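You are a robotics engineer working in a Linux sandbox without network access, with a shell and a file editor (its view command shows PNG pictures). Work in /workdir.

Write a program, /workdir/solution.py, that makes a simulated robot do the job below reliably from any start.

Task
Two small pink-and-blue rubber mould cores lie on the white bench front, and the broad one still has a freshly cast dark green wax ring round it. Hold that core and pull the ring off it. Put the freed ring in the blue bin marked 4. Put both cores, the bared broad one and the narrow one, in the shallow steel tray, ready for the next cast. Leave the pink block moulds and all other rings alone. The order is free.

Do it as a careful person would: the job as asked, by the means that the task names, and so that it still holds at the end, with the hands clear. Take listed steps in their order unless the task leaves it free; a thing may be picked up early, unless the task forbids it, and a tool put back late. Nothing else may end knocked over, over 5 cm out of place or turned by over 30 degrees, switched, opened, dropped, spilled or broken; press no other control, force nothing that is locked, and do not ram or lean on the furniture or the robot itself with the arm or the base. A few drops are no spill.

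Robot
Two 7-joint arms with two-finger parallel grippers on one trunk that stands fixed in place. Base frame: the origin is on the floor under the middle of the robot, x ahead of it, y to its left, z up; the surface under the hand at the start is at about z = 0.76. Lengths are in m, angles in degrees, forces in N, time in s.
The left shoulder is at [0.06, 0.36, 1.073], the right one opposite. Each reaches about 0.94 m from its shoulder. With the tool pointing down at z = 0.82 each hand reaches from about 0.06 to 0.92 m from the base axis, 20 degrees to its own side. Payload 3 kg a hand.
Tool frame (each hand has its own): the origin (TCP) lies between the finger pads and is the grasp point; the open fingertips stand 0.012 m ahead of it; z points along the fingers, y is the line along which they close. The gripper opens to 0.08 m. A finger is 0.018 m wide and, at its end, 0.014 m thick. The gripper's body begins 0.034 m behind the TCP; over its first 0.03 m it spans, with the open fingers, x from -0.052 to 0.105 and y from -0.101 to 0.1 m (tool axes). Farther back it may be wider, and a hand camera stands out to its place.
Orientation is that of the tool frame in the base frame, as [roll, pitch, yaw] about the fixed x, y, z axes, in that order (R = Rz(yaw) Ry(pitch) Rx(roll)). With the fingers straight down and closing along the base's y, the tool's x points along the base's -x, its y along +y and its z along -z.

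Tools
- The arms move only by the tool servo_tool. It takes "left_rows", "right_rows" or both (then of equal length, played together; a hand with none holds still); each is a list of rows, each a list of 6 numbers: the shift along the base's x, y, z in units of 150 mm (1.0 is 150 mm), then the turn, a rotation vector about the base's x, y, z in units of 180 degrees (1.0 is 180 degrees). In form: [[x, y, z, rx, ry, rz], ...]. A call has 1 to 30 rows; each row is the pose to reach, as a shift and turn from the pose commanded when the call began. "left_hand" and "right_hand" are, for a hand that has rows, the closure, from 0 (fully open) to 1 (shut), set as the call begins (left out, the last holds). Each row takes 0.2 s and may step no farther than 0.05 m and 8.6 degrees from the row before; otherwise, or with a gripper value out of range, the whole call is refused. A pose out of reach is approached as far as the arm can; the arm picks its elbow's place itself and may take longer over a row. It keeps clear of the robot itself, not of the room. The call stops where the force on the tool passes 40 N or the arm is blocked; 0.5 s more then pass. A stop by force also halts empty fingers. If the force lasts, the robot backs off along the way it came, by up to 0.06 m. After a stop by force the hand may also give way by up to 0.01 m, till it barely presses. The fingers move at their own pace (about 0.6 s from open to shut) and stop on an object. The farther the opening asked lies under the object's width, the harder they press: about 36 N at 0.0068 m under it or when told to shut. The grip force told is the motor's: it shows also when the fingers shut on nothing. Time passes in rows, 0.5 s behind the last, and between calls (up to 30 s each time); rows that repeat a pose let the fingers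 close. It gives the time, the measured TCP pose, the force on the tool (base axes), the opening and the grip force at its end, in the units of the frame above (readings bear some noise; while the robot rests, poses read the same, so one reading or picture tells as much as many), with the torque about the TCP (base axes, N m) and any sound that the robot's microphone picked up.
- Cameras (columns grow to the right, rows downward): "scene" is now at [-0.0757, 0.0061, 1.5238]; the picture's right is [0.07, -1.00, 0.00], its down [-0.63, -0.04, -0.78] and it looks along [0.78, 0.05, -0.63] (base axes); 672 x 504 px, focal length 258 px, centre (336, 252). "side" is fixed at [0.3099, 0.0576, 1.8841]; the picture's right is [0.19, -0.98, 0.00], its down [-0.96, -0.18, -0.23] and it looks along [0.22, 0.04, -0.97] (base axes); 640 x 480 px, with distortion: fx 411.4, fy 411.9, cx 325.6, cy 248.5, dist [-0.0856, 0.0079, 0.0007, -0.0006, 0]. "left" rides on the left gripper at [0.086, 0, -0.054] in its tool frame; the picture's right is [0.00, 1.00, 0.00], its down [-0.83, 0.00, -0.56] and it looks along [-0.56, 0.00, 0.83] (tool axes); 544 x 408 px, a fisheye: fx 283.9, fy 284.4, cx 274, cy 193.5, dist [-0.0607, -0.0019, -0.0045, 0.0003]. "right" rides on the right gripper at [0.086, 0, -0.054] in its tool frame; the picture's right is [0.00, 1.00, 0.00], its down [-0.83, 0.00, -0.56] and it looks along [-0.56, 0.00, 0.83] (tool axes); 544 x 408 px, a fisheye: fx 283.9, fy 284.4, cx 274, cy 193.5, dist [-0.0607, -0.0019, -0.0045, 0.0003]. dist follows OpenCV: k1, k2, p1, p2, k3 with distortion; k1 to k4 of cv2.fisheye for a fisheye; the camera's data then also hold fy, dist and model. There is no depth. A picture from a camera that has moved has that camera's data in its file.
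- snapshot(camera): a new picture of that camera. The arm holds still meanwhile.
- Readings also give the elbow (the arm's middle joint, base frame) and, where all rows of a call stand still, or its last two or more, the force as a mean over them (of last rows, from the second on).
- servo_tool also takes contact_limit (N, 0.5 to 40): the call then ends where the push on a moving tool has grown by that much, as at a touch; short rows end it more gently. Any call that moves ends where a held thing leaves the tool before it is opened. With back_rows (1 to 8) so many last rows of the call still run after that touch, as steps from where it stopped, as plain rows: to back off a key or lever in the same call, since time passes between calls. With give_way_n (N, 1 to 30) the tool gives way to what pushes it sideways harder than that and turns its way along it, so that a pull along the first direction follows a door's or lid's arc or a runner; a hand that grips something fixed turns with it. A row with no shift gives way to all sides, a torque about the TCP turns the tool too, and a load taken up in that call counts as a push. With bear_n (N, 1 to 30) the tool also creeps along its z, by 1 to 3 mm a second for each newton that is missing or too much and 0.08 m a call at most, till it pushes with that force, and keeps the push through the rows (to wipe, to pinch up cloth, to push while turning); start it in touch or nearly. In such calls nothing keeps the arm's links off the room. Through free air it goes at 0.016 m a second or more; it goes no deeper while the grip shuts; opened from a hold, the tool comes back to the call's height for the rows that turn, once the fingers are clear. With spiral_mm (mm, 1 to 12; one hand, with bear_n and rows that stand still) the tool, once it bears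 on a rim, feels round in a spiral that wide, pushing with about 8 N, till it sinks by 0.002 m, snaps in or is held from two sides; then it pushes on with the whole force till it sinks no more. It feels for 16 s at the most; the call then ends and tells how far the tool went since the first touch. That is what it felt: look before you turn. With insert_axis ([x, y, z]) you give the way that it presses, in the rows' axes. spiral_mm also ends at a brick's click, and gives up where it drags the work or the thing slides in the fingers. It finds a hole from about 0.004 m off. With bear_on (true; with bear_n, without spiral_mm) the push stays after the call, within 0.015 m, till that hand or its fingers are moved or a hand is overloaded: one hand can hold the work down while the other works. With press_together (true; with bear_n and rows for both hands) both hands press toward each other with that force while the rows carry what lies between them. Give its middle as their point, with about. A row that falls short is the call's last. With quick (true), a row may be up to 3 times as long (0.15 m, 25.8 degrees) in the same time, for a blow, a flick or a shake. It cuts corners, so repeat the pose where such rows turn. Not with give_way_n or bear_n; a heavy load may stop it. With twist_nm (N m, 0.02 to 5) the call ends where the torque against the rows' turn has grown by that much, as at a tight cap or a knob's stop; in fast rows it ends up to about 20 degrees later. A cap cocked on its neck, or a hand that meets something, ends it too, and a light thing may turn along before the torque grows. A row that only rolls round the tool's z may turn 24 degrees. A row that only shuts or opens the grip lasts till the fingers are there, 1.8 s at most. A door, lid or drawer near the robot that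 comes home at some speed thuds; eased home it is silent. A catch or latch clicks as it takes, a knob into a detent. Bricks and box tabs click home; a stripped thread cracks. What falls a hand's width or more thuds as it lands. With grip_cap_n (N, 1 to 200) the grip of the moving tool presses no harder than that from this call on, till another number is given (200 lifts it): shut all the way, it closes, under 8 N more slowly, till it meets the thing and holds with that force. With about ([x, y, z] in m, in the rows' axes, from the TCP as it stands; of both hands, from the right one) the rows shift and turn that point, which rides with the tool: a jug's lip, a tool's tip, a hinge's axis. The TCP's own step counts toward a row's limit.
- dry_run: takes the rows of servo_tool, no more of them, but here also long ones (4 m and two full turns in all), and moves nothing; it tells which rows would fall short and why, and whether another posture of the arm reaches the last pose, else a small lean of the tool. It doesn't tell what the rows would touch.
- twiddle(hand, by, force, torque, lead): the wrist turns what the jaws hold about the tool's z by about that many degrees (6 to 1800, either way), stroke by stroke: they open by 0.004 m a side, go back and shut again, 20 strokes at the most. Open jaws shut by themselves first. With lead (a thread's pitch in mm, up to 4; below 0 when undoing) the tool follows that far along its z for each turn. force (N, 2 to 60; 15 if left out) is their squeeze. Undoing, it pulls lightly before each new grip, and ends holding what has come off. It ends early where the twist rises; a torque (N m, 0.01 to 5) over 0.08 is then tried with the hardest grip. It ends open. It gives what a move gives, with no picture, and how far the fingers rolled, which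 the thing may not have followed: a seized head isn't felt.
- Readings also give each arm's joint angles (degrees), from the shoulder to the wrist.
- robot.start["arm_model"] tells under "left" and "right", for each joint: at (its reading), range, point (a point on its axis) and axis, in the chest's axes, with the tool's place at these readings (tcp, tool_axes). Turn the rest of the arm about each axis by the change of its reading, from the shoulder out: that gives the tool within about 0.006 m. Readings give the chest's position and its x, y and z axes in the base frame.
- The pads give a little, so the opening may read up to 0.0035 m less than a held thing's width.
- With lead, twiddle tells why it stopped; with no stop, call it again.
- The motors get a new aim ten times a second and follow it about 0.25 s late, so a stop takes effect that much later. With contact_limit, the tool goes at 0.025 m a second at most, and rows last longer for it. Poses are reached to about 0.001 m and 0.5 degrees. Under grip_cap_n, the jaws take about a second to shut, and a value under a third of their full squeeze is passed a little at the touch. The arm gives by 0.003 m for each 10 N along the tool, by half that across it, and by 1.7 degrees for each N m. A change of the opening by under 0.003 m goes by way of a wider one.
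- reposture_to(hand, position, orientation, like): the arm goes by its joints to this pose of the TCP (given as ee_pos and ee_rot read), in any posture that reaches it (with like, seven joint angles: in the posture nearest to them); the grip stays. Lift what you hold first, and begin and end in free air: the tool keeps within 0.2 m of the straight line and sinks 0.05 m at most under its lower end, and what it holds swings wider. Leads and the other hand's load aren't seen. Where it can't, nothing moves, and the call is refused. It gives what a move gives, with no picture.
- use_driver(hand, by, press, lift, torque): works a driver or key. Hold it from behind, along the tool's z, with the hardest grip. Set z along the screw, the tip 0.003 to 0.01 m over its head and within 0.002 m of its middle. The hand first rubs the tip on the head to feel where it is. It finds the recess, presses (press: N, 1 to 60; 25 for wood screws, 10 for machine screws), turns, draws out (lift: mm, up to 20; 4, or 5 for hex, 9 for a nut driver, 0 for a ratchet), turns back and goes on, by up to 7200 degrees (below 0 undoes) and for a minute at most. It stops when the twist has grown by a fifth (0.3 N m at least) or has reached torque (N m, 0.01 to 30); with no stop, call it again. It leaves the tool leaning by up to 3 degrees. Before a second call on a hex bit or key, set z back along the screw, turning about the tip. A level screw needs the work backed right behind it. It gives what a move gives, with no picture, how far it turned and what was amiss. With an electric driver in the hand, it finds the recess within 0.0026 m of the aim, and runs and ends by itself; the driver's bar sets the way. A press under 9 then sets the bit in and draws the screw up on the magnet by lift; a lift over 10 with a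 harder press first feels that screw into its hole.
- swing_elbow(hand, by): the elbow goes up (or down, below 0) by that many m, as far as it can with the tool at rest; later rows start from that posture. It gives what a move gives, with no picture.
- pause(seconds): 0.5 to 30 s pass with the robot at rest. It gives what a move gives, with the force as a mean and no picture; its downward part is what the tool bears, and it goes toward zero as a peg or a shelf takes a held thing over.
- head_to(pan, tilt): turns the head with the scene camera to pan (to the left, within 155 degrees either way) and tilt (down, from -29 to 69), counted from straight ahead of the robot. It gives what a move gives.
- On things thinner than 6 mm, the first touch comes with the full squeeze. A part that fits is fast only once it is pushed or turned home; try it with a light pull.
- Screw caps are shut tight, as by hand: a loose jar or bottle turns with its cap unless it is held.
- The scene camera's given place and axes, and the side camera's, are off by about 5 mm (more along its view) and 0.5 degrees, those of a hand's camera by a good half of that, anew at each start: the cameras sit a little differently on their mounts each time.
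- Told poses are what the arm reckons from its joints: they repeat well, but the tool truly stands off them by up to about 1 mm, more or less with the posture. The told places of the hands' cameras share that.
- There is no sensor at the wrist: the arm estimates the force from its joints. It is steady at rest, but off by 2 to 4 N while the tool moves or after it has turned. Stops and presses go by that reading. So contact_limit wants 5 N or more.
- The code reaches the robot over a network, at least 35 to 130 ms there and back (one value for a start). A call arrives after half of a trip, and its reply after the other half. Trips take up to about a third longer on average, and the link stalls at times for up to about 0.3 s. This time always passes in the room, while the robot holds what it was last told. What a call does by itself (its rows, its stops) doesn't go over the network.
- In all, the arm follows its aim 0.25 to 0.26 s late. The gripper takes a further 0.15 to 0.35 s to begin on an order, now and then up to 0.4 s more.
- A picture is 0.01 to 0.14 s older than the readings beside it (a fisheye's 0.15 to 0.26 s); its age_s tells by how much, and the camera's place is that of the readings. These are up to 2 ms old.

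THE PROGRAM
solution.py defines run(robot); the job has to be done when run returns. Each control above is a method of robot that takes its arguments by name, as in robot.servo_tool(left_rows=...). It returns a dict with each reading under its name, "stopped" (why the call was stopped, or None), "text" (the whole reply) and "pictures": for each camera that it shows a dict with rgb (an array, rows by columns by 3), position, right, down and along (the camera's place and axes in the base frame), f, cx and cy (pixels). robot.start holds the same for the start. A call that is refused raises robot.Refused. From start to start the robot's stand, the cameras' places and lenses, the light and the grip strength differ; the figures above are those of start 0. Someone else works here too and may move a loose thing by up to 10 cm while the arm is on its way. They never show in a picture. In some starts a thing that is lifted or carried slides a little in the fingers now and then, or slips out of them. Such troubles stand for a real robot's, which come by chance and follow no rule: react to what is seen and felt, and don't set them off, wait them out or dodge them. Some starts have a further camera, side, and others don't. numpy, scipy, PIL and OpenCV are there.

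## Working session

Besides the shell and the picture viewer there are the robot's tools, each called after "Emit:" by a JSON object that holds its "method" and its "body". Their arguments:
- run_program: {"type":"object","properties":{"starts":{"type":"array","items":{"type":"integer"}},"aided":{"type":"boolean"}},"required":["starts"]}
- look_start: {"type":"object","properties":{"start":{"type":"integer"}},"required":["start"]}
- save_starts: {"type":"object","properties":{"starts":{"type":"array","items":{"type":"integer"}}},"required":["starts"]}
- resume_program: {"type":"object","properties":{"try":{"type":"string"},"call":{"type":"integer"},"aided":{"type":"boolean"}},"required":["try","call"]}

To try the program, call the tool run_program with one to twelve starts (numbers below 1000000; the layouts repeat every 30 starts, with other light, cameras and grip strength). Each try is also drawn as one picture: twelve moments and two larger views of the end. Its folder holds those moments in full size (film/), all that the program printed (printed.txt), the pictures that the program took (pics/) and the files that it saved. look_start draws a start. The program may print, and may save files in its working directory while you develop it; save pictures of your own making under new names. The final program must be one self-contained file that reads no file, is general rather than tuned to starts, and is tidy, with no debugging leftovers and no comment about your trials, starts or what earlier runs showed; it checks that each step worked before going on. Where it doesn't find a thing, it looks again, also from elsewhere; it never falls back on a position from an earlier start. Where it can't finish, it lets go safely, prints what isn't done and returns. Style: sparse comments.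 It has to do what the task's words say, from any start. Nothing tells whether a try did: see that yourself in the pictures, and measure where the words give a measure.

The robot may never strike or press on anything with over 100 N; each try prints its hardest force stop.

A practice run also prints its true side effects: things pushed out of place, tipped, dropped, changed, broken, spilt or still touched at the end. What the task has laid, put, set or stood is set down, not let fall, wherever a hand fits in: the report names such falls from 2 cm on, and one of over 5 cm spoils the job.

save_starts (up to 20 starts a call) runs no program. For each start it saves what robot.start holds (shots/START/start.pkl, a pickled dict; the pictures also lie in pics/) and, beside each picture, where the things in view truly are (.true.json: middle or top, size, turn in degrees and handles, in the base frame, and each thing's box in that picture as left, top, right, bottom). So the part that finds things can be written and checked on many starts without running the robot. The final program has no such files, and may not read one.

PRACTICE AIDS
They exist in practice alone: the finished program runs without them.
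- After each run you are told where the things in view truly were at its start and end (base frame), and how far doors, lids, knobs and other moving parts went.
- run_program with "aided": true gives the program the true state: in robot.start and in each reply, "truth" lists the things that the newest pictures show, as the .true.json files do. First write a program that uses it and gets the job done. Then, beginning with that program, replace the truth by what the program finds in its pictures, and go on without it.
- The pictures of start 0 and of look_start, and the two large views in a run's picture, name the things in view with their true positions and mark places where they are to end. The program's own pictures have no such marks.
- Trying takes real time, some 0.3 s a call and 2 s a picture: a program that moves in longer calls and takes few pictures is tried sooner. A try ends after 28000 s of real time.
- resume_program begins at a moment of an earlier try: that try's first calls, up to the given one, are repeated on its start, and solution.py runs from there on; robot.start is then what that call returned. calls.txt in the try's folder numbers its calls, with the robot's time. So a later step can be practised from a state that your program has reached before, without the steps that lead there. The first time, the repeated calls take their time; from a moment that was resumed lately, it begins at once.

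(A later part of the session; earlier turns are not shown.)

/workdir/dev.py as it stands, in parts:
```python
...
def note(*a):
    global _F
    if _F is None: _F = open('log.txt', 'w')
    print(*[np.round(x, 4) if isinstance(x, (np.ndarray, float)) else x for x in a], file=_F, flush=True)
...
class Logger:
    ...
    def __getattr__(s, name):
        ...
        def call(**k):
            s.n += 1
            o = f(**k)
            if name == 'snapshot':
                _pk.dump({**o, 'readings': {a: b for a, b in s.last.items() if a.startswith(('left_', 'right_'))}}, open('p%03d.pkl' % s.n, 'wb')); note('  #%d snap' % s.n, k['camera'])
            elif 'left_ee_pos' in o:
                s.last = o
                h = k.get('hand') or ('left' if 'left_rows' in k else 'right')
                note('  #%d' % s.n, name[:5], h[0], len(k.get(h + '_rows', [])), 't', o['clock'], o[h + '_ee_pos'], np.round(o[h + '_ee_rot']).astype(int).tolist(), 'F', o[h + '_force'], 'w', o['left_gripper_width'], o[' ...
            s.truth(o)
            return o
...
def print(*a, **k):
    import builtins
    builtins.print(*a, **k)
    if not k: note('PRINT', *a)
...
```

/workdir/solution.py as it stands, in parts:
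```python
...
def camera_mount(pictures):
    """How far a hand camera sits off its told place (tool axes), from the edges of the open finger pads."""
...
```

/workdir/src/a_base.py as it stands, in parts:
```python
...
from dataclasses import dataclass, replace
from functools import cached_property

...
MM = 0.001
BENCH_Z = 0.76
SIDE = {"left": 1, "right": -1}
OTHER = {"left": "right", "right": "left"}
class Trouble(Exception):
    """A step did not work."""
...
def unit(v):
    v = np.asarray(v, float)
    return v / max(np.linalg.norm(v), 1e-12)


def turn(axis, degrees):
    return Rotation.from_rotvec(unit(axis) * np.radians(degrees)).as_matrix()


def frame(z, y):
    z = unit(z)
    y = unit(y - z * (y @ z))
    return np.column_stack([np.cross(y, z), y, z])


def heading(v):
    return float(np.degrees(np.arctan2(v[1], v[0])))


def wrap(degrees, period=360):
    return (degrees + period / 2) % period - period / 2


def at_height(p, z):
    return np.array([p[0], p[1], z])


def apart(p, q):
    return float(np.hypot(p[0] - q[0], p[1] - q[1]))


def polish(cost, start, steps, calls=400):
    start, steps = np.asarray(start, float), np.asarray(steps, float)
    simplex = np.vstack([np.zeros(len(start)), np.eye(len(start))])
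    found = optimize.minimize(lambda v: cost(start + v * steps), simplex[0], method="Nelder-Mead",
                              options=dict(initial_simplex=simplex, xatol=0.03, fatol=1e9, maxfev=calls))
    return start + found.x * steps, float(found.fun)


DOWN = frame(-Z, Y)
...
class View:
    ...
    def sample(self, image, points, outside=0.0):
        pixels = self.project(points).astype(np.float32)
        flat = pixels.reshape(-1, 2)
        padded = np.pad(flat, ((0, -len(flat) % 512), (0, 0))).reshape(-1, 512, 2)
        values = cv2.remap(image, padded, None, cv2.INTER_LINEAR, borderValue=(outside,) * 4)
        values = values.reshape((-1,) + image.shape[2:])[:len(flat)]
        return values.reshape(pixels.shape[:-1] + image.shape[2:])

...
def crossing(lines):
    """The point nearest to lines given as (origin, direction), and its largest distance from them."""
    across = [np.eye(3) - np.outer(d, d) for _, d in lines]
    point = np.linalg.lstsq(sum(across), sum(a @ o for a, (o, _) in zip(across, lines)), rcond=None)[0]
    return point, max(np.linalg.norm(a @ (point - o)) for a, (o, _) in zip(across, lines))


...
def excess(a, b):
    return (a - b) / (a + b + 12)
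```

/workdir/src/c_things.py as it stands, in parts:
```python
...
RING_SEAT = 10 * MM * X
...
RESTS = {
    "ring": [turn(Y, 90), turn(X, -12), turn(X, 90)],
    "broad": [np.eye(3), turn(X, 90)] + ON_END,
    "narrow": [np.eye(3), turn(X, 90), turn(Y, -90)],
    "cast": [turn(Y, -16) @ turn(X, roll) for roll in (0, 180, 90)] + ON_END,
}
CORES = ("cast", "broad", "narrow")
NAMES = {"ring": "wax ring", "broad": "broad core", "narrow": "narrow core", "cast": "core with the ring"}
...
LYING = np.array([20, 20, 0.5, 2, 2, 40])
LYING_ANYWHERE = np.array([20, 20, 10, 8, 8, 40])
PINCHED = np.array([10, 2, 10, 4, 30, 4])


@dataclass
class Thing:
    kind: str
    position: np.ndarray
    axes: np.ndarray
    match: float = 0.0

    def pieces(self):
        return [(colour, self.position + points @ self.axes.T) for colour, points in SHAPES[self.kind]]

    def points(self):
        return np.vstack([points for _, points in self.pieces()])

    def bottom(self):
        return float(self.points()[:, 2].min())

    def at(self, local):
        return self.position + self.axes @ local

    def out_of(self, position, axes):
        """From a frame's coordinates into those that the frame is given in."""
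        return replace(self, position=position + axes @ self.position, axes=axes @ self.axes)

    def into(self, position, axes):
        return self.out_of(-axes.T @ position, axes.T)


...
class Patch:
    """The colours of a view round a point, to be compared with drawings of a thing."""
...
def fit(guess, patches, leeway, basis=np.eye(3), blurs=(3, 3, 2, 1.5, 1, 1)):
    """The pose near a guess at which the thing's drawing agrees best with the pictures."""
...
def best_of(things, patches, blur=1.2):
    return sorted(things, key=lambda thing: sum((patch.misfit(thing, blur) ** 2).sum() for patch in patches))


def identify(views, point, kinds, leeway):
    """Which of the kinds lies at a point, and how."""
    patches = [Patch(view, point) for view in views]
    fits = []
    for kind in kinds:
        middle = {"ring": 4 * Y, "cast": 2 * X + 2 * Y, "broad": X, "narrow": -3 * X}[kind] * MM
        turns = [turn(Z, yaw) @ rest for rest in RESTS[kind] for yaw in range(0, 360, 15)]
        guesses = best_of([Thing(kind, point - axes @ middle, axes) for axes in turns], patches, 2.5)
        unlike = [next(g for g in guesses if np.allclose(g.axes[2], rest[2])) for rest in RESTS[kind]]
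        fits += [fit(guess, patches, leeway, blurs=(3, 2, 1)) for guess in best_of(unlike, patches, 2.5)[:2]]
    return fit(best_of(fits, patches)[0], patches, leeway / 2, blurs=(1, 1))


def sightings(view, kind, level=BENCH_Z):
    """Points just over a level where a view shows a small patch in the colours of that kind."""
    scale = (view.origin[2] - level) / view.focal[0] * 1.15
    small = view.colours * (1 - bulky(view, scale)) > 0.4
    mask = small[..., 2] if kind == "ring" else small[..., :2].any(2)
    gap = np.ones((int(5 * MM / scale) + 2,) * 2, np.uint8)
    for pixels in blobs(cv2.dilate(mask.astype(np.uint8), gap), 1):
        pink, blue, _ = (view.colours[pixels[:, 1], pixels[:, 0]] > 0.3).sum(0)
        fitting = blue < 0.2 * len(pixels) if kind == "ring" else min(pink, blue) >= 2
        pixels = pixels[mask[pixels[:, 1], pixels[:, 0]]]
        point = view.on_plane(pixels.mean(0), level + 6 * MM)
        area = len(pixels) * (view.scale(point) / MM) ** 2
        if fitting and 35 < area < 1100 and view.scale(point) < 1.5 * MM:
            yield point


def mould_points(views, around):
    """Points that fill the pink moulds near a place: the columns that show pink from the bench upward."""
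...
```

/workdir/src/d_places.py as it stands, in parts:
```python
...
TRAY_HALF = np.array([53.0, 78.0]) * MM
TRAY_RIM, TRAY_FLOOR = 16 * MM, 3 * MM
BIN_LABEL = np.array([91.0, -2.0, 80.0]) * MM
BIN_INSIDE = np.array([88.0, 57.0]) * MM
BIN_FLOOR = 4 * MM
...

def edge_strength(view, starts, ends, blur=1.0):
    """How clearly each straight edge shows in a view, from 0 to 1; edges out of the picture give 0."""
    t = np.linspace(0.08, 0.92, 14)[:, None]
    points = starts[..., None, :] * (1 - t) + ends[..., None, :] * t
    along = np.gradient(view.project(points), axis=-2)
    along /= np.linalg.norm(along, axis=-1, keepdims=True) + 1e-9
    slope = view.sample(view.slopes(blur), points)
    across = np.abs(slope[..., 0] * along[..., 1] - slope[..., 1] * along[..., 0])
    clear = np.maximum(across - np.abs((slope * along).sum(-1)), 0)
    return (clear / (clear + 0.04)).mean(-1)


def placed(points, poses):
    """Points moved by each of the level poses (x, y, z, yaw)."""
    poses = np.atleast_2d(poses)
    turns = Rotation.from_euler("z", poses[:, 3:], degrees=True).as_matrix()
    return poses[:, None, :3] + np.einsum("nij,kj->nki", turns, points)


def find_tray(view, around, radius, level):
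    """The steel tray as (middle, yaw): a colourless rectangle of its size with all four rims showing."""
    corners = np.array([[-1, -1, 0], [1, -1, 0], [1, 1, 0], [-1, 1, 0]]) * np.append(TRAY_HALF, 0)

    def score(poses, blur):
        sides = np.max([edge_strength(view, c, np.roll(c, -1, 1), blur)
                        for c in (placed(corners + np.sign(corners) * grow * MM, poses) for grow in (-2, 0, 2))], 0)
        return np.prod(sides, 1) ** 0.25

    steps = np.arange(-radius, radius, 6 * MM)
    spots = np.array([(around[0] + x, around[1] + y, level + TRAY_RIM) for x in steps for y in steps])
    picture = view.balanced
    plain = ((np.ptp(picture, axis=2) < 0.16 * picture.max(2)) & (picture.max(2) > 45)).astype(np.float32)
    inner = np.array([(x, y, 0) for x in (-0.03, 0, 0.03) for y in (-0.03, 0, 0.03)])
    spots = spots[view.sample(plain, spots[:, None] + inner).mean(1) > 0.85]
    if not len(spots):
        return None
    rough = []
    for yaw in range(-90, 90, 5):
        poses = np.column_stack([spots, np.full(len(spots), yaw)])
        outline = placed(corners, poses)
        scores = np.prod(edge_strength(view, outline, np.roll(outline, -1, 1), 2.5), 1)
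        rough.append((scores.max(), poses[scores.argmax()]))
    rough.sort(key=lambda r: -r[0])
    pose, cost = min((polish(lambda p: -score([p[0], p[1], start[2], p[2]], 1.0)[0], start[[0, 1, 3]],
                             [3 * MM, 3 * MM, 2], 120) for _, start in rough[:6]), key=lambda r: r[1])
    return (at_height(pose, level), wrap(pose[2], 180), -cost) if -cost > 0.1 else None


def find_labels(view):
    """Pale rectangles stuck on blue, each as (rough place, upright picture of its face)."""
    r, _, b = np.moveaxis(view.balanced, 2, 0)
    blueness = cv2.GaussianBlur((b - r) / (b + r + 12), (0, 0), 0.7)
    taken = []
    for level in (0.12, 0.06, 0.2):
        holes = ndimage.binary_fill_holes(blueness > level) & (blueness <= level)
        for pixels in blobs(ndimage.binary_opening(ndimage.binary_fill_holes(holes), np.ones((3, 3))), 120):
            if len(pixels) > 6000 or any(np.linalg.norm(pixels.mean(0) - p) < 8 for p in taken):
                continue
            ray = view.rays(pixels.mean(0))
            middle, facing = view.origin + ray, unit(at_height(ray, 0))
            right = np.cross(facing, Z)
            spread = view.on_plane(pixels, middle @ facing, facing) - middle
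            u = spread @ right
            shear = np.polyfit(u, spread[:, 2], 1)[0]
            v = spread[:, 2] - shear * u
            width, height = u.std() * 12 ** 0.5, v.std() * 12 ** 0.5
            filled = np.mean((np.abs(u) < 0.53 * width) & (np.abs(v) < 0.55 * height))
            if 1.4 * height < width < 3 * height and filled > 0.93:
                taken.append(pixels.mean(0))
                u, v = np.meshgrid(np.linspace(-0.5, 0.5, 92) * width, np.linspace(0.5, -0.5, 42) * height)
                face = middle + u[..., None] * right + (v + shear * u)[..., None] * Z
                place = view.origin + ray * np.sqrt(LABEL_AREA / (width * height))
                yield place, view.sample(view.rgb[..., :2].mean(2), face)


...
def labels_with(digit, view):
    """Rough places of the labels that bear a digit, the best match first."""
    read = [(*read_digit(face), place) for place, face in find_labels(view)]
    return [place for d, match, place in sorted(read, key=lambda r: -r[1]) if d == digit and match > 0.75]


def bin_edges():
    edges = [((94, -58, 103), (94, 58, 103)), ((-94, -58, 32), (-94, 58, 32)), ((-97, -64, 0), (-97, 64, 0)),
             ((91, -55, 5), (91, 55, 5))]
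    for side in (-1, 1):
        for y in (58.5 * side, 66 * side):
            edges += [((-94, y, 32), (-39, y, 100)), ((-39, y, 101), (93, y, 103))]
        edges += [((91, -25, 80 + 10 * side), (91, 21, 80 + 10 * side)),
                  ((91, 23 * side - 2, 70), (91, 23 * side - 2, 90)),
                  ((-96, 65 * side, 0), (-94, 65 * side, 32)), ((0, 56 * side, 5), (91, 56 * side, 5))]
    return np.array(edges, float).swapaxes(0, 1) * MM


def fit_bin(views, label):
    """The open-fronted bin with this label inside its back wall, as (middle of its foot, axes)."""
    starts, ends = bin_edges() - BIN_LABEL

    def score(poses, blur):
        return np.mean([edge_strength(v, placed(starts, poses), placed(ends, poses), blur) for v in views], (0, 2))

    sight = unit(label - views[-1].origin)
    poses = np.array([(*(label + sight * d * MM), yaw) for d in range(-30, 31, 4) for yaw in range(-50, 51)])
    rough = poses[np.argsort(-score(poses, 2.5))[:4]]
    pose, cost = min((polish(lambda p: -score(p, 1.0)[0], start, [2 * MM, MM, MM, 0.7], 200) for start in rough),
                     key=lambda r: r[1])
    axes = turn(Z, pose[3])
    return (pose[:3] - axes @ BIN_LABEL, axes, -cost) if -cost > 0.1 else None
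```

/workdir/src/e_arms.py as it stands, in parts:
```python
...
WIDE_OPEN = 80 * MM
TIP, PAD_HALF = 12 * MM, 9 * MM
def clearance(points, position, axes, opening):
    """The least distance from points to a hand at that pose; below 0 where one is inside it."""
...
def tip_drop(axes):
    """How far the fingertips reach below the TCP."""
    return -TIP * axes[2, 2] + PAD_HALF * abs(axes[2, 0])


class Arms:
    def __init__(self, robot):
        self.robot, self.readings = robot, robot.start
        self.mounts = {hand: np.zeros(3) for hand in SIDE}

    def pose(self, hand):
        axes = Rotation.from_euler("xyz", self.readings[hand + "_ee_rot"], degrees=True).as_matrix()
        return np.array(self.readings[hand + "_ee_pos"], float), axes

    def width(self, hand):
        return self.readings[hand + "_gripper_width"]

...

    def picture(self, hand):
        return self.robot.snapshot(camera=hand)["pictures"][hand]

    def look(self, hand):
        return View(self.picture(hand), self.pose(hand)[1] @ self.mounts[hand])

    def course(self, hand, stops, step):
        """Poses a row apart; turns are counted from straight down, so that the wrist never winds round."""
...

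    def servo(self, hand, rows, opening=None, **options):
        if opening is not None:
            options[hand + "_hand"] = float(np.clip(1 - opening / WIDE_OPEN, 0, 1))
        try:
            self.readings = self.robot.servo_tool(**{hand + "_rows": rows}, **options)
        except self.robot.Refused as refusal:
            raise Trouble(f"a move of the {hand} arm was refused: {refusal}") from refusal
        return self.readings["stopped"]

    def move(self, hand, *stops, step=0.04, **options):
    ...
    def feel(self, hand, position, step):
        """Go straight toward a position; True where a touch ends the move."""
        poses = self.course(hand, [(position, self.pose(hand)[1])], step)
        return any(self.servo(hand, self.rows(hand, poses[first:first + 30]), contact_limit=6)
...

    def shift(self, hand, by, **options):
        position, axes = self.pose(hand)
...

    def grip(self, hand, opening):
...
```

View /workdir/v/a.png

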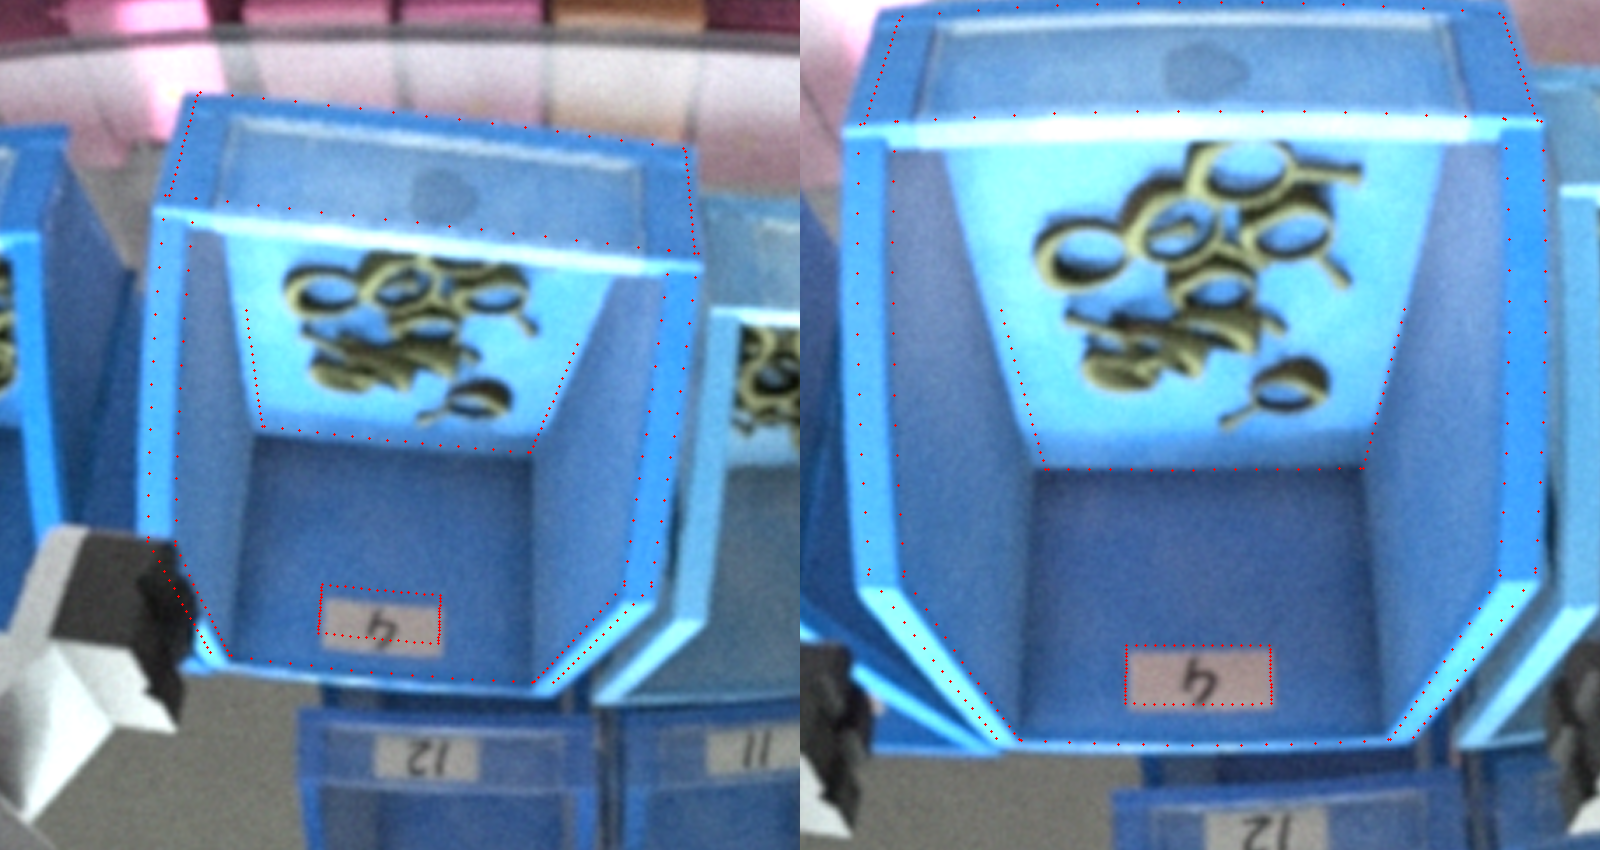

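```bash
cd /workdir && python3 - <<'E'
s=open('src/d_places.py').read()
s=s.replace('''def edge_strength(''','''@dataclass
class Vessel:
    """The tray or a bin: the middle of its foot and its axes. A bin's x runs from its open front to its back."""
    foot: np.ndarray
    axes: np.ndarray
    score: float

    def at(self, local):
        return self.foot + np.asarray(local) @ self.axes.T

    def local(self, points):
        return (points - self.foot) @ self.axes

    def margin(self, points, half):
        """How far the outermost of the points lies inside the walls."""
        return float((half - np.abs(self.local(points)[..., :2])).min())


def edge_strength(''',1)
s=s.replace('''def find_tray(view, around, radius, level):
    """The steel tray as (middle, yaw): a colourless''','''def find_tray(view, around, radius):
    """The steel tray: a colourless''')
s=s.replace("level + TRAY_RIM","BENCH_Z + TRAY_RIM")
s=s.replace("    return (at_height(pose, level), wrap(pose[2], 180), -cost) if -cost > 0.1 else None","    note('tray', pose, -cost)  # dev\n    return Vessel(at_height(pose, BENCH_Z), turn(Z, wrap(pose[2], 180)), -cost)")
s=s.replace("match > 0.75]","match > 0.85]")
s=s.replace("blueness = cv2.GaussianBlur((b - r) / (b + r + 12), (0, 0), 0.7)","blueness = cv2.GaussianBlur(excess(b, r), (0, 0), 0.7)")
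s=s[:s.index('def bin_edges')]+'''def bin_edges():
    edges = [((94, -58, 103), (94, 58, 103)), ((-94, -58, 32), (-94, 58, 32)), ((-97, -64, 0), (-97, 64, 0)),
             ((91, -55, 4), (91, 55, 4))]
    for side in (-1, 1):
        for y in (59.5 * side, 67.5 * side):
            edges += [((-94, y, 32), (-39, y, 101)), ((-39, y, 102), (93, y, 103))]
        edges += [((91, -24, 81 + 10 * side), (91, 22, 81 + 10 * side)),
                  ((91, 23 * side - 1, 71), (91, 23 * side - 1, 91)),
                  ((-96, 67 * side, 0), (-94, 67 * side, 32)), ((0, 59 * side, 4), (91, 59 * side, 4))]
    return np.array(edges, float).swapaxes(0, 1) * MM


def bin_score(views, poses, blur=1.0):
    """How clearly the edges of a bin show, for level poses of its label."""
    starts, ends = bin_edges() - BIN_LABEL
    return np.mean([edge_strength(v, placed(starts, poses), placed(ends, poses), blur) for v in views], (0, 2))


def refit_bin(views, rough):
    start = np.append(rough.at(BIN_LABEL), heading(rough.axes[:, 0]))
    for blur in (2.0, 1.0):
        start, cost = polish(lambda pose: -bin_score(views, pose, blur)[0], start, [2 * MM, MM, MM, 0.7], 120)
    axes = turn(Z, start[3])
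    return Vessel(start[:3] - axes @ BIN_LABEL, axes, -cost)


def fit_bin(views, label):
    """The open-fronted bin that has this label, as placed by the last view, inside its back wall."""
    sight = unit(label - views[-1].origin)
    poses = np.array([(*(label + sight * d * MM), yaw) for d in range(-72, 40, 4) for yaw in range(-45, 46)])
    rough = [Vessel(pose[:3] - turn(Z, pose[3]) @ BIN_LABEL, turn(Z, pose[3]), 0.0)
             for pose in poses[np.argsort(-bin_score(views, poses, 2.5))[:4]]]
    return max((refit_bin(views, guess) for guess in rough), key=lambda found: found.score)


def bin_contents(view, found):
    """The points of a bin's floor that a view shows covered with wax."""
    x, y = np.meshgrid(np.arange(-86, 60, 2), np.arange(-54, 55, 2))
    floor = np.column_stack([x.ravel(), y.ravel(), np.full(x.size, 8)]) * MM
    _, g, b = np.moveaxis(view.sample(view.balanced, found.at(floor)), 1, 0)
    return floor[excess(g, b) > -0.02]


def bin_walls():
    """Points on the upper edges of a bin and of its neighbours, and on the shelf before them."""
    profile = np.vstack([np.linspace((-97, 33), (-40, 104), 16), np.linspace((-40, 104), (40, 104), 8)])
    sides = [(x, side * y, z) for x, z in profile for side in (-1, 1) for y in (58, 70, 90)]
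    fronts = [(x, y, z) for y in range(-160, 161, 10) for x, z in ((-97, 34), (-89, 34), (-110, 0), (-125, 0), (-140, 0))]
    return np.array(sides + fronts) * MM


'''
s=s.replace("BIN_LABEL = np.array([91.0, -2.0, 80.0])","BIN_LABEL = np.array([91.0, -1.0, 81.0])")
open('src/d_places.py','w').write(s)

s=open('src/e_arms.py').read()
s=s.replace('''    def picture(self, hand):
''','''    def picture(self, hand):
        self.readings = self.robot.pause(seconds=0.5)
''')
s=s.replace('''class Arms:''','''def within_reach(hand, position, axes):
    """A position, drawn toward the shoulder if the arm would be stretched out there."""
    wrist = position - 0.207 * axes[:, 2] - (0.06, 0.36 * SIDE[hand], 1.073)
    return position - unit(at_height(wrist, 0)) * max(np.linalg.norm(wrist) - 0.785, 0)


class Arms:''')
s=s.replace('''    def servo(self''','''    def reaches(self, hand, *stops):
        poses = self.course(hand, stops, 0.04)
        rows = self.rows(hand, poses[::-(len(poses) // 20 + 1)][::-1])
        try:
            return "fall short" not in self.robot.dry_run(**{hand + "_rows": rows})["text"]
        except self.robot.Refused:
            return False

    def unwind(self, hand, position):
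        """Go to a position, pointing down, in the posture that the arm began with."""
        try:
            self.readings = self.robot.reposture_to(hand=hand, position=position.tolist(), orientation=[180, 0, 180],
                                                    like=list(self.robot.start[hand + "_joint angles"]))
        except self.robot.Refused as refusal:
            raise Trouble(f"the {hand} arm cannot unwind: {refusal}") from refusal

    def servo(self''')
open('src/e_arms.py','w').write(s)
E
cat > src/f_plans.py <<'E'
# ---------------------------------------------------------------- plans

GRIP_POINT = {"cast": -10 * MM * X, "broad": -3 * MM * X, "narrow": -4 * MM * X, "ring": np.zeros(3)}
KNOB = RING_SEAT + 35 * MM * Y
RELEASE = 9 * MM


def crowding(gap, wanted=10 * MM):
    """The cost of having less room than wanted."""
    return max(wanted - gap, 0) / (2 * MM)


def toppled(thing):
    """Whether a core stands on its end, or the sprue points up where the hand would come."""
    on_end = thing.kind != "ring" and abs(thing.axes[2, 0]) > 0.7
    return on_end or thing.kind in ("cast", "ring") and thing.axes[2, 1] > 0.7


def grasps(thing, floor, obstacles, ready):
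    """Ways to take a lying thing, as (hand, position, axes, opening), the best first."""
    point = thing.at(GRIP_POINT[thing.kind])
    length = -thing.axes[:, 1] if thing.kind == "ring" else thing.axes[:, 0]
    plans = []
    for hand, about, lean in itertools.product(SIDE, (0, 180), (0, -15, 15, -30, 30)):
        yaw = wrap(heading(length) + about)
        axes = turn(Z, yaw) @ turn(Y, lean) @ DOWN
        # The sprue has to point at the other hand once this one faces forward again.
        if thing.kind == "cast" and SIDE[hand] * (axes[:, 1] @ thing.axes[:, 1]) > 0 or lean < -15:
            continue
        height = floor + tip_drop(axes) + MM
        position = point + axes[:, 2] * (height - point[2]) / axes[2, 2]
        opening = (40 if thing.kind == "ring" else 33) * MM
        cost = abs(lean) / 12 + (abs(yaw + 20 * SIDE[hand]) / 100) ** 2 + (hand != ready)
        cost += crowding(clearance(obstacles, position, axes, opening))
        plans.append((cost, hand, position, axes, opening))
    plans.sort(key=lambda plan: plan[0])
    note('grasps', [(round(p[0], 1), p[1]) for p in plans[:4]], clearance(obstacles, *plans[0][2:]))  # dev
    return [plan[1:] for plan in plans]


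def sprue_grasp(cast, holder_axes):
    """The pose that pinches the sprue's knob along the core's axis, leaning away from the holding hand."""
    sprue = cast.axes[:, 1]
    outward = cast.axes[:, 2] * np.sign(cast.axes[:, 2] @ holder_axes[:, 2])
    z = -np.cos(np.radians(33)) * sprue - np.sin(np.radians(33)) * outward
    return cast.at(KNOB) - 2 * MM * z, frame(z, np.cross(z, outward))


def tray_places(tray, held, taken, obstacles):
    """Poses over the tray's floor for a hand that holds a core, the best first."""
    plans = []
    for x, y, yaw in itertools.product(range(-20, 21, 10), range(-36, 37, 12), (0, -90, 90)):
        axes = tray.axes @ turn(Z, yaw) @ DOWN
        position = tray.at([x * MM, y * MM, TRAY_FLOOR + TIP])
        core = held.out_of(position, axes)
        cost = abs(x + 5) / 20 + abs(abs(y) - 26) / 12 + abs(yaw) / 45 + y / 200
        cost += crowding(clearance(obstacles, position, axes, 30 * MM))
        cost += crowding(tray.margin(core.points(), TRAY_HALF), 15 * MM)
        for other in taken:
            cost += crowding(apart(other, core.position), 45 * MM)
            cost += crowding(clearance(other[None], position, axes, 30 * MM), 20 * MM)
        plans.append((cost, position, axes))
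    return [plan[1:] for plan in sorted(plans, key=lambda plan: plan[0])]


def bin_places(found, held, width, contents):
    """Poses that stand the held ring on a free part of the bin's floor, so that it lies down inside."""
    walls, plans = bin_walls(), []
    for pitch, roll in itertools.product((25, 35, 45, 55), (-32, -16, 0, 16, 32)):
        axes = turn((-0.78, 0, 0.63), roll) @ turn(Y, -pitch) @ DOWN
        ring = held.out_of(np.zeros(3), axes)
        points = ring.points()
        low, high = sorted((ring.at(-13 * MM * Y), ring.at(40 * MM * Y)), key=lambda end: end[2])
        lying = np.linspace(low, low + 53 * MM * unit(at_height(high - low, 0)), 5)
        steep = (high - low)[2] / (53 * MM)
        options = []
        for x, y, fall in itertools.product(range(-80, -29, 5), range(-30, 31, 6), (0, 6, 12, 20, 30)):
            position = np.array([x, y, fall]) * MM + (BIN_FLOOR - points[:, 2].min()) * Z
            cost = 20 * steep + fall / 3
            cost += 3 * crowding((BIN_INSIDE - np.abs(position + points)[:, :2]).min(), 7 * MM)
            cost += 0.4 * crowding((BIN_INSIDE - np.abs(position + lying)[:, :2]).min(), 8 * MM)
            if len(contents):
                gaps = np.linalg.norm((position + lying[:, None] - contents)[..., :2], axis=2).min(1)
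                cost += crowding(gaps[0], 17 * MM) + 0.3 * crowding(gaps[1], 14 * MM)
            options.append((cost, position))
        best = (np.inf, None)
        for cost, position in sorted(options, key=lambda option: option[0]):
            if cost >= best[0]:
                break
            cost += 6 * crowding(clearance(walls, position, axes, width + RELEASE), 7 * MM)
            best = min(best, (cost, position), key=lambda option: option[0])
        plans.append((best[0], found.at(best[1]), found.axes @ axes))
        if best[0] < 23: note('   bin place', pitch, roll, round(best[0], 1), best[1], round(steep, 2))  # dev
    return [plan[1:] for plan in sorted(plans, key=lambda plan: plan[0])]


E
cat > src/g_job.py <<'E'
# ---------------------------------------------------------------- the job

CARRY_Z = BENCH_Z + 0.125
LOOKOUTS = [np.array([x, y, BENCH_Z]) for x in (0.45, 0.33, 0.57) for y in (-0.05, 0.17, -0.25, 0.37)]
TRIES = 7


class Job:
    def __init__(self, robot):
        self.arms = Arms(robot)
        self.held = dict.fromkeys(SIDE)
        self.todo = ["cast", "narrow"]
        self.setbacks = dict.fromkeys(NAMES, 0)
        self.last_seen = dict.fromkeys(NAMES, LOOKOUTS[0])
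        self.tray = self.bin = self.contents = None
        self.active = "right"

    # -------- moving about

    def park(self, hand):
        home = np.array([0.33, 0.48 * SIDE[hand], 1.1])
        position, axes = self.arms.pose(hand)
        if np.linalg.norm(position - home) < 0.02:
            return
        raised = at_height(position, max(position[2], CARRY_Z))
        try:
            self.arms.move(hand, (raised, axes), (home, DOWN), opening=WIDE_OPEN)
        except Trouble:
            self.arms.unwind(hand, home)
        if abs(self.arms.readings[hand + "_joint angles"][4]) > 100:
            self.arms.unwind(hand, home)

    def travel(self, hand, position, axes, **options):
        """Go to a pose by way of the carrying height, with an idle other hand out of the way."""
        if self.held[OTHER[hand]] is None:
            self.park(OTHER[hand])
        self.active = hand
        here, upright = self.arms.pose(hand)
        level = CARRY_Z if self.held[hand] else BENCH_Z + 0.09
        over = [(at_height(p, level), a) for p, a in ((here, upright), (position, axes)) if p[2] < level - 2 * MM]
        self.arms.move(hand, *over, (position, axes), **options)
        self.check_holds()

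    def look_from(self, hand, position, axes):
        opening = None if self.held[hand] else WIDE_OPEN
        self.travel(hand, within_reach(hand, position, axes), axes, opening=opening)
        view = self.arms.look(hand)
        self.check_holds()
        return view

    def look_down(self, hand, point, offset):
        position = at_height(point, max(point[2], BENCH_Z)) + offset
        if self.bin is not None:
            position[0] = min(position[0], self.bin.foot[0] - 0.18)
        return self.look_from(hand, position, DOWN)

    def hand_for(self, point):
        return self.active if SIDE[self.active] * point[1] > -0.2 else OTHER[self.active]

    def check_holds(self):
        for hand, thing in self.held.items():
            if thing is not None and self.arms.width(hand) < 1.2 * MM:
                self.held[hand] = None
                self.last_seen[thing.kind] = at_height(self.arms.pose(hand)[0], BENCH_Z)
                raise Trouble(f"the {NAMES[thing.kind]} slipped out of the {hand} hand")

    def refit_held(self, hand, views, kinds=None):
        """Look how the held thing now sits in the fingers."""
        position, axes = self.arms.pose(hand)
        known = self.held[hand].out_of(position, axes)
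        fingers = self.arms.fingers("left") + self.arms.fingers("right")
        patches = [Patch(view, known.position, hidden_by=fingers) for view in views]
        fits = []
        for kind in kinds or [known.kind]:
            seat = known.axes @ RING_SEAT * ((kind == "ring") - (known.kind == "ring"))
            guess = Thing(kind, known.position + seat - position, known.axes)
            swung = [guess.out_of(position, turn(axes[:, 1], angle)) for angle in range(-40, 41, 10)]
            fits += [fit(start, patches, PINCHED, axes) for start in (swung[4], best_of(swung, patches, 2.5)[0])]
        thing = best_of(fits, patches)[0]
        note('held', hand, tell(thing), '| in hand', tell(thing.into(position, axes)), [round(f.match, 2) for f in fits])  # dev
        if thing.match > 0.6:
            self.held[hand] = thing.into(position, axes)
        return thing

    # -------- finding things

    def survey(self):
        tilted = turn(Y, 10) @ DOWN
        for hand in ("left", "right"):
            pictures = []
            for y in (0.19, 0.04):
                self.travel(hand, np.array([0.42, y * SIDE[hand], BENCH_Z + 0.15]), tilted, opening=WIDE_OPEN)
                pictures.append(self.arms.picture(hand))
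            self.arms.mounts[hand] = camera_mount(pictures)
            note('mount', hand, self.arms.mounts[hand], *[camera_mount([p]) for p in pictures])  # dev
        self.find_bin("right")

    def find_bin(self, hand):
        forward = turn(Y, -25) @ DOWN
        for x, y in itertools.product((0.5, 0.55), (-0.02, 0.1, -0.12, 0.24)):
            first = self.look_from(hand, np.array([x, y, 1.06]), forward)
            for rough in labels_with(4, first):
                bearing = turn(Z, heading(rough - first.origin))
                views, found = [first], None
                for aside in (0.06, -0.04):
                    view = self.look_from(hand, at_height(rough + bearing @ (-0.31, aside, 0), 1.05), bearing @ forward)
                    views.append(view)
                    for label in labels_with(4, view):
                        if apart(label, rough) < 0.08:
                            found = fit_bin(views, label)
                            note('bin', found.foot, heading(found.axes[:, 0]), found.score)  # dev
                if found is not None and found.score > 0.4:
                    views.append(self.look_into(hand, found))
                    found = refit_bin(views, found)
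                    note('bin', found.foot, heading(found.axes[:, 0]), found.score, refit_bin(views[-1:], found).score)  # dev
                    if found.score > 0.45:
                        self.bin, self.contents = found, bin_contents(views[-1], found)
                        return
        raise Trouble("bin 4 was not found")

    def look_into(self, hand, found):
        return self.look_from(hand, found.at([-0.07, 0, 0.16]), found.axes @ turn(Y, -15) @ DOWN)

    def find_tray(self, hand):
        """Look at the tray from straight above it; gives that view."""
        known = [] if self.tray is None else [self.tray.foot]
        for place in known + sorted(LOOKOUTS, key=lambda p: apart(p, LOOKOUTS[1])):
            if SIDE[hand] * place[1] < -0.36:
                continue
            for _ in range(3):
                view = self.look_down(hand, place, (0.01, 0, 0.14))
                found = find_tray(view, place, 0.16)
                if found is None or found.score < 0.6:
                    break
                if apart(found.foot, place) < 0.04 and found.score > 0.74:
                    self.tray = found
                    return view
                place = found.foot
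        raise Trouble("the tray was not found")

    def inspect(self, hand, point, kind):
        """What lies at a point, from two close views; None if it is no such thing."""
        views, lines = [], []
        for aside in (0.04, -0.04):
            view = self.look_down(hand, at_height(point, BENCH_Z), (0.025, aside, 0.09))
            near = min(sightings(view, kind), key=lambda p: apart(p, point), default=None)
            views.append(view)
            if near is not None and apart(near, point) < 0.035:
                lines.append((view, near))
        if not lines:
            return None, views
        point, leeway = lines[0][1], LYING
        if len(lines) == 2:
            point, leeway = crossing([(v.origin, unit(p - v.origin)) for v, p in lines])[0], LYING_ANYWHERE
        thing = identify([view for view, _ in lines], point, ["ring"] if kind == "ring" else CORES, leeway)
        note('inspect', len(lines), point, tell(thing))  # dev
        return thing if thing.match > 0.75 else None, views

    def search(self, kind):
        """Find a loose thing, first where it was last seen; gives it with the close views."""
        last, checked = self.last_seen[kind], []
        for place in [last] + sorted(LOOKOUTS, key=lambda p: apart(p, last)):
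            view = self.look_down(self.hand_for(place), at_height(place, BENCH_Z), (-0.02, 0, 0.125))
            for point in sorted(sightings(view, kind), key=lambda p: apart(p, last)):
                if apart(point, place) > 0.2 or any(apart(point, p) < 0.02 for p in checked):
                    continue
                glance = identify([view], point, ["ring"] if kind == "ring" else CORES, LYING)
                note('glance', tell(glance))  # dev
                if glance.match < 0.3 or glance.match > 0.9 and (glance.kind == "narrow") != (kind == "narrow"):
                    continue
                checked.append(point)
                thing, views = self.inspect(self.hand_for(point), point, kind)
                if thing is not None:
                    self.last_seen[thing.kind] = thing.position
                    if thing.kind == kind:
                        return thing, views
        self.setbacks[kind] += 2
        raise Trouble(f"the {NAMES[kind]} was not found")

    def floor_under(self, thing):
        if self.tray is not None and self.tray.margin(thing.position, TRAY_HALF) > 0:
            level = BENCH_Z + TRAY_FLOOR
        else:
            level = BENCH_Z
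        return level if abs(thing.bottom() - level) < 6 * MM else thing.bottom()

    def obstacles(self, views, around):
        groups = [mould_points(views, around)]
        if self.tray is not None:
            rim = [(x, y) for t in np.linspace(-1, 1, 25) for s in (-1, 1) for x, y in ((s, t), (t, s))]
            groups.append(self.tray.at([(*(p * TRAY_HALF), TRAY_RIM) for p in np.array(rim)]))
        if self.bin is not None:
            walls = self.bin.at(bin_walls())
            groups.append(walls + (around[1] - self.bin.foot[1]) * Y)
        return np.vstack(groups)

    # -------- the steps

    def fetch(self, kind):
        thing, views = self.search(kind)
        floor, obstacles = self.floor_under(thing), self.obstacles(views, thing.position)
        thing = fit(replace(thing, position=thing.position + (floor - thing.bottom()) * Z),
                    [Patch(view, thing.position) for view in views], LYING)
        if toppled(thing):
            self.tip_over(self.active, thing, obstacles)
            raise Trouble(f"the {NAMES[kind]} stood upright and was laid flat")
        for hand, position, axes, opening in grasps(thing, floor, obstacles, self.active):
            if self.arms.reaches(hand, (at_height(position, CARRY_Z), axes), (position, axes)):
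                break
        else:
            raise Trouble(f"the {NAMES[kind]} is out of reach")
        for back in (0.075, 0.022):
            if back > 0.05:
                self.travel(hand, position - back * axes[:, 2], axes, opening=opening)
            else:
                self.arms.move(hand, (position - back * axes[:, 2], axes), step=0.015)
            again = fit(thing, [Patch(self.arms.look(hand), thing.position, hidden_by=self.arms.fingers(hand))], LYING)
            note('again', tell(again))  # dev
            if again.match < 0.7 or apart(again.position, thing.position) > 5 * MM or (again.axes * thing.axes).sum() < 2.95:
                raise Trouble(f"the {NAMES[kind]} is no longer where it was")
            position, thing = position + at_height(again.position - thing.position, 0), again
        if self.arms.feel(hand, position, 2.5 * MM):
            if self.arms.pose(hand)[0][2] > position[2] + 4 * MM:
                raise Trouble(f"the fingers met something beside the {NAMES[kind]}")
            self.arms.shift(hand, 0.7 * MM * Z)
        self.arms.grip(hand, 0)
        held = thing.into(*self.arms.pose(hand))
        self.held[hand] = replace(held, position=held.position - held.at(GRIP_POINT[kind])[1] * Y)
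        self.check_holds()
        self.arms.shift(hand, -0.03 * axes[:, 2], step=0.01)
        self.check_holds()
        if self.refit_held(hand, [self.arms.look(hand)]).match < 0.4:
            self.set_down(hand, position, axes, floor)
            raise Trouble(f"the {NAMES[kind]} was badly gripped")

    def tip_over(self, hand, thing, obstacles):
        """Nudge the top of an upright thing sideways with the shut fingers."""
        points = thing.points()
        top = points[points[:, 2].argmax()]
        position = at_height(top, top[2] + 3 * MM)
        across = unit(at_height(thing.axes[:, 0 if thing.kind == "ring" else 2], 0))
        axes = turn(Z, wrap(heading(across) - 90, 180)) @ DOWN
        push = max((across, -across), key=lambda way: clearance(obstacles, position - 0.032 * way, axes, 0))
        self.travel(hand, position - 0.032 * push + 0.02 * Z, axes, opening=0)
        if not self.arms.feel(hand, position - 0.032 * push, 4 * MM):
            self.arms.feel(hand, position + 0.015 * push, 4 * MM)

    def set_down(self, hand, position, axes, floor):
        """Lower the held thing till it rests on a level, let go and rise."""
        self.travel(hand, at_height(position, floor + 0.06), axes)
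        self.refit_held(hand, [self.arms.look(hand)])
        self.check_holds()
        thing = self.held[hand].out_of(np.zeros(3), axes)
        height = floor + max(-thing.bottom(), tip_drop(axes))
        if not self.arms.feel(hand, at_height(position, height + 7 * MM), 5 * MM):
            self.arms.feel(hand, at_height(position, height - 4 * MM), 1.2 * MM)
        self.check_holds()
        if self.arms.pose(hand)[0][2] > height + 9 * MM:
            raise Trouble(f"the {NAMES[thing.kind]} met something on the way down")
        self.let_go(hand)
        self.arms.shift(hand, 0.04 * Z, step=0.015)

    def let_go(self, hand):
        thing, self.held[hand] = self.held[hand].out_of(*self.arms.pose(hand)), None
        self.last_seen[thing.kind] = thing.position
        self.arms.grip(hand, self.arms.width(hand) + RELEASE)

    def pull_ring(self, holder):
        puller, side = OTHER[holder], SIDE[holder]
        source = self.last_seen["cast"]
        meeting = np.array([np.clip(source[0] + 0.01, 0.4, 0.5), np.clip(source[1] + 0.04 * side, -0.14, 0.14),
                            BENCH_Z + 0.15])
        length = DOWN @ self.held[holder].axes[:, 0]
        pitch = np.degrees(np.arcsin(length[2])) * np.sign(length[0])
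        self.travel(holder, at_height(self.arms.pose(holder)[0], meeting[2]), self.arms.pose(holder)[1])
        self.travel(holder, meeting, turn(X, -57 * side) @ turn(Y, np.clip(pitch, -12, 12)) @ DOWN)
        cast = self.held[holder].out_of(*self.arms.pose(holder))
        position, axes = sprue_grasp(cast, self.arms.pose(holder)[1])
        self.arms.move(puller, (position - 0.15 * axes[:, 2], axes), opening=30 * MM)
        for back in (0.06, 0.025, 0, 0, 0):
            self.arms.move(puller, (position - back * axes[:, 2], axes), step=0.01 + back / 3)
            cast = self.refit_held(holder, [self.arms.look(holder), self.arms.look(puller)])
            self.check_holds()
            if cast.match < 0.65 or abs(self.held[holder].axes[0, 0]) < 0.75 or abs(self.held[holder].axes[1, 1]) < 0.9:
                break
            aimed, (position, axes) = position, sprue_grasp(cast, self.arms.pose(holder)[1])
            if back == 0 and np.linalg.norm(position - aimed) < 2.5 * MM:
                self.arms.move(puller, (position, axes))
                self.arms.grip(puller, 0)
                if not 1.5 * MM < self.arms.width(puller) < 8 * MM:
                    break
                return self.draw_off(holder, cast)
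        self.arms.grip(puller, 30 * MM)
        self.arms.shift(puller, -0.08 * self.arms.pose(puller)[1][:, 2])
        self.set_down(holder, source, DOWN, BENCH_Z)
        raise Trouble("the sprue could not be taken; the core was laid down for a new grip")

    def draw_off(self, holder, cast):
        """Draw the pinched ring over the core's blue end and see what each hand then holds."""
        puller = OTHER[holder]
        position, axes = self.arms.pose(puller)
        ring = Thing("ring", cast.at(RING_SEAT), cast.axes).into(position, axes)
        clear = position + 0.024 * cast.axes[:, 0]
        for goal, step in ((clear, 3 * MM), (clear - 0.04 * axes[:, 2], 0.02)):
            try:
                self.arms.move(puller, (goal, axes), step=step)
            except Trouble as trouble:
                print(trouble)
        view = self.arms.look(puller)
        self.last_seen["ring"] = self.last_seen["broad"] = at_height(cast.position, BENCH_Z)
        if self.arms.width(puller) > 1.2 * MM:
            self.held[puller] = ring
        if self.arms.width(holder) < 1.2 * MM:
            self.held[holder] = None
        if all(self.held.values()):
            self.held[holder] = replace(self.held[holder], kind="broad")
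            self.refit_held(puller, [view])
        elif self.held[puller]:
            self.refit_held(puller, [view], ["ring", "cast"])
        elif self.held[holder]:
            self.refit_held(holder, [view], ["broad", "cast"])
        kinds = {thing.kind for thing in self.held.values() if thing}
        if kinds & {"ring", "broad"}:
            self.freed()
        self.arms.shift(holder, 0.06 * SIDE[holder] * Y)
        here = self.arms.pose(puller)[0]
        self.arms.move(puller, (here + (0, 0.03 * SIDE[puller], 0), DOWN))
        if self.held[puller] and "cast" in kinds:
            self.set_down(puller, self.last_seen["cast"], DOWN, BENCH_Z)
        if "cast" in self.todo:
            raise Trouble("the ring did not come off")

    def freed(self):
        self.todo = ["ring", "broad"] + [kind for kind in self.todo if kind != "cast"]

    def bin_ring(self, hand):
        for _ in range(3):
            axes = self.bin.axes @ turn(Y, -25) @ DOWN
            view = self.look_from(hand, self.bin.at([-0.17, 0, 0.115]), axes)
            again = refit_bin([view], self.bin)
            note('bin again', again.foot, heading(again.axes[:, 0]), again.score)  # dev
            if again.score > 0.4 and apart(again.foot, self.bin.foot) < 8 * MM:
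                break
            self.find_bin(hand)
        self.refit_held(hand, [view])
        for position, axes in bin_places(self.bin, self.held[hand], self.arms.width(hand), self.contents):
            above = position + 0.04 * Z
            before = above - 0.07 * self.bin.axes[:, 0]
            if self.arms.reaches(hand, (before, axes), (above, axes), (position, axes)):
                break
        else:
            raise Trouble("bin 4 is out of reach")
        self.arms.move(hand, (before + 0.01 * Z, axes), step=0.02)
        try:
            touched = self.arms.feel(hand, above, 5 * MM) or self.arms.feel(hand, position + 6 * MM * Z, 4 * MM)
            if not touched:
                self.arms.feel(hand, position - 2 * MM * Z, MM)
            if np.linalg.norm(self.arms.pose(hand)[0] - position) > 0.015:
                self.check_holds()
                raise Trouble("the hand met something in the bin")
            self.let_go(hand)
        finally:
            here = self.arms.pose(hand)[0]
            self.arms.move(hand, (at_height(here, above[2]), axes), (before + 0.02 * Z, axes), step=0.015)
        if not self.ring_in_bin(hand):
            raise Trouble("the ring does not show in the bin")

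    def ring_in_bin(self, hand):
        now = bin_contents(self.look_into(hand, self.bin), self.bin)
        new = [p for p in now if not len(self.contents) or np.linalg.norm(self.contents - p, axis=1).min() > 5 * MM]
        note('new wax', len(new), len(now), len(self.contents), np.mean(new, 0) if new else '')  # dev
        self.arms.move(hand, (self.bin.at([-0.22, 0, 0.17]), DOWN))
        if len(new) >= 12:
            self.todo.remove("ring")
        return "ring" not in self.todo

    def tray_core(self, hand):
        kind = self.held[hand].kind
        view = self.find_tray(hand)
        taken = [p for p in sightings(view, kind) if self.tray.margin(p, TRAY_HALF) > 0]
        for position, axes in tray_places(self.tray, self.held[hand], taken, self.obstacles([view], self.tray.foot))[:12]:
            if self.arms.reaches(hand, (position, axes)):
                self.set_down(hand, position, axes, BENCH_Z + TRAY_FLOOR)
                self.todo.remove(kind)
                return self.check_tray(hand)
        raise Trouble("the tray is out of reach")

    def check_tray(self, hand):
        view = self.find_tray(hand)
        cores = [identify([view], p, CORES[1:], LYING) for p in sightings(view, "broad", BENCH_Z + TRAY_FLOOR)
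                 if self.tray.margin(p, TRAY_HALF) > 0]
        note('in tray', *[tell(core) for core in cores])  # dev
        inside = [c.kind for c in cores if c.match > 0.6 and self.tray.margin(c.points(), TRAY_HALF) > 0]
        laid = [kind for kind in CORES[1:] if kind not in self.todo and (kind == "narrow" or "cast" not in self.todo)]
        if len(inside) < len(laid):
            self.todo += [kind for kind in laid if kind not in inside]
            raise Trouble("a core does not show in the tray")

    # -------- the order of work

    def next_step(self):
        """The kind to work on and the call that does so; what is held comes first."""
        steps = {"ring": self.bin_ring, "broad": self.tray_core, "narrow": self.tray_core, "cast": self.pull_ring}
        for kind, hand in itertools.product(steps, SIDE):
            if self.held[hand] and self.held[hand].kind == kind:
                return kind, partial(steps[kind] if self.setbacks[kind] < TRIES else self.give_up, hand)
        for kind in self.todo:
            if self.setbacks[kind] < TRIES:
                return kind, partial(self.fetch, kind)
        return None, None

    def give_up(self, hand):
        try:
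            self.set_down(hand, self.last_seen["cast"], DOWN, BENCH_Z)
        except Trouble:
            if self.held[hand]:
                self.let_go(hand)

    def work(self):
        self.survey()
        while True:
            kind, step = self.next_step()
            if step is None:
                return
            note('STEP', kind, step.func.__name__, *step.args)  # dev
            try:
                self.check_holds()
                step()
            except Trouble as trouble:
                print(f"Setback: {trouble}.")
                self.setbacks[kind] += 1


def run(robot):
    job = Job(robot)
    for step in (job.work, partial(job.park, "left"), partial(job.park, "right")):
        try:
            step()
        except Trouble as trouble:
            print(f"Stopped: {trouble}.")
    left = {"cast": "the ring is still on the broad core, and neither is put away", "ring": "the ring is not in bin 4",
            "broad": "the broad core is not in the tray", "narrow": "the narrow core is not in the tray"}
    print("Not done: " + "; ".join(left[kind] for kind in job.todo) + "." if job.todo else "Done.")
E
python3 - <<'E'
s=open('/workdir/src/a_base.py').read().replace('import cached_property','import cached_property, partial')
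open('/workdir/src/a_base.py','w').write(s)
s=open('/workdir/src/c_things.py').read()
a=s.index('def identify');b=s.index('def sightings')
s=s[:a]+'''def identify(views, point, kinds, leeway):
    """Which of the kinds lies at a point, and how."""
    patches = [Patch(view, point) for view in views]

    def guesses(kind):
        rounds = ([turn(Z, yaw) @ rest for yaw in range(0, 360, 15)] for rest in RESTS[kind])
        return best_of([best_of([Thing(kind, point - axes @ MIDDLE[kind], axes) for axes in turns], patches, 2.5)[0]
                        for turns in rounds], patches, 2.5)

    point = fit(guesses(kinds[0])[0], patches, leeway, blurs=(3, 2)).at(MIDDLE[kinds[0]])
    fits = [fit(guess, patches, leeway, blurs=(3, 2, 1)) for kind in kinds for guess in guesses(kind)[:2]]
    return fit(best_of(fits, patches)[0], patches, leeway / 2, blurs=(1, 1))


'''+s[b:]
s=s.replace('CORES = (','MIDDLE = {"ring": 4 * MM * Y, "cast": 2 * MM * (X + Y), "broad": MM * X, "narrow": -3 * MM * X}\nCORES = (')
s=s.replace("PINCHED = np.array([10, 2, 10, 4, 30, 4])","PINCHED = np.array([6, 2, 6, 10, 20, 5])")
s=s.replace("@dataclass\n","@dataclass(eq=False)\n")
open('/workdir/src/c_things.py','w').write(s)
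s=open('/workdir/dev.py').read()
s=s.replace("_KEEP =",'''def tell(t):
    return f"{t.kind} m={t.match:.2f} {t.position.round(4)} ypr={Rotation.from_matrix(t.axes).as_euler('ZYX', degrees=True).round()} bot={t.bottom():.4f}"
_KEEP =''')
s=s.replace("elif 'left_ee_pos' in o:\n                s.last = o\n","elif name == 'pause':\n                s.last = o\n                if o.get('sound') or o['stopped']: note('  pause', o.get('sound'), o['stopped'])\n            elif name == 'dry_run':\n                if 'short' in o['text']: note('  dry', o['text'][:200])\n            elif 'left_ee_pos' in o:\n                s.last = o\n")
s=s.replace("o['stopped'] or ''","(o['stopped'] or '').replace('the force on the tool changed by as much as was asked', 'TOUCH').split(';')[0]")
open('/workdir/dev.py','w').write(s)
E
cat > build.sh <<'E'
#!/bin/bash
cd /workdir
if [ "$1" = final ]; then cat src/*.py | grep -v '# dev$' > solution.py; else cat src/*.py $1 dev.py > solution.py; fi
python3 -c "import ast;ast.parse(open('solution.py').read())"; wc -l solution.py
E
chmod +x build.sh; ./build.sh
```

```text
1287 solution.py
```

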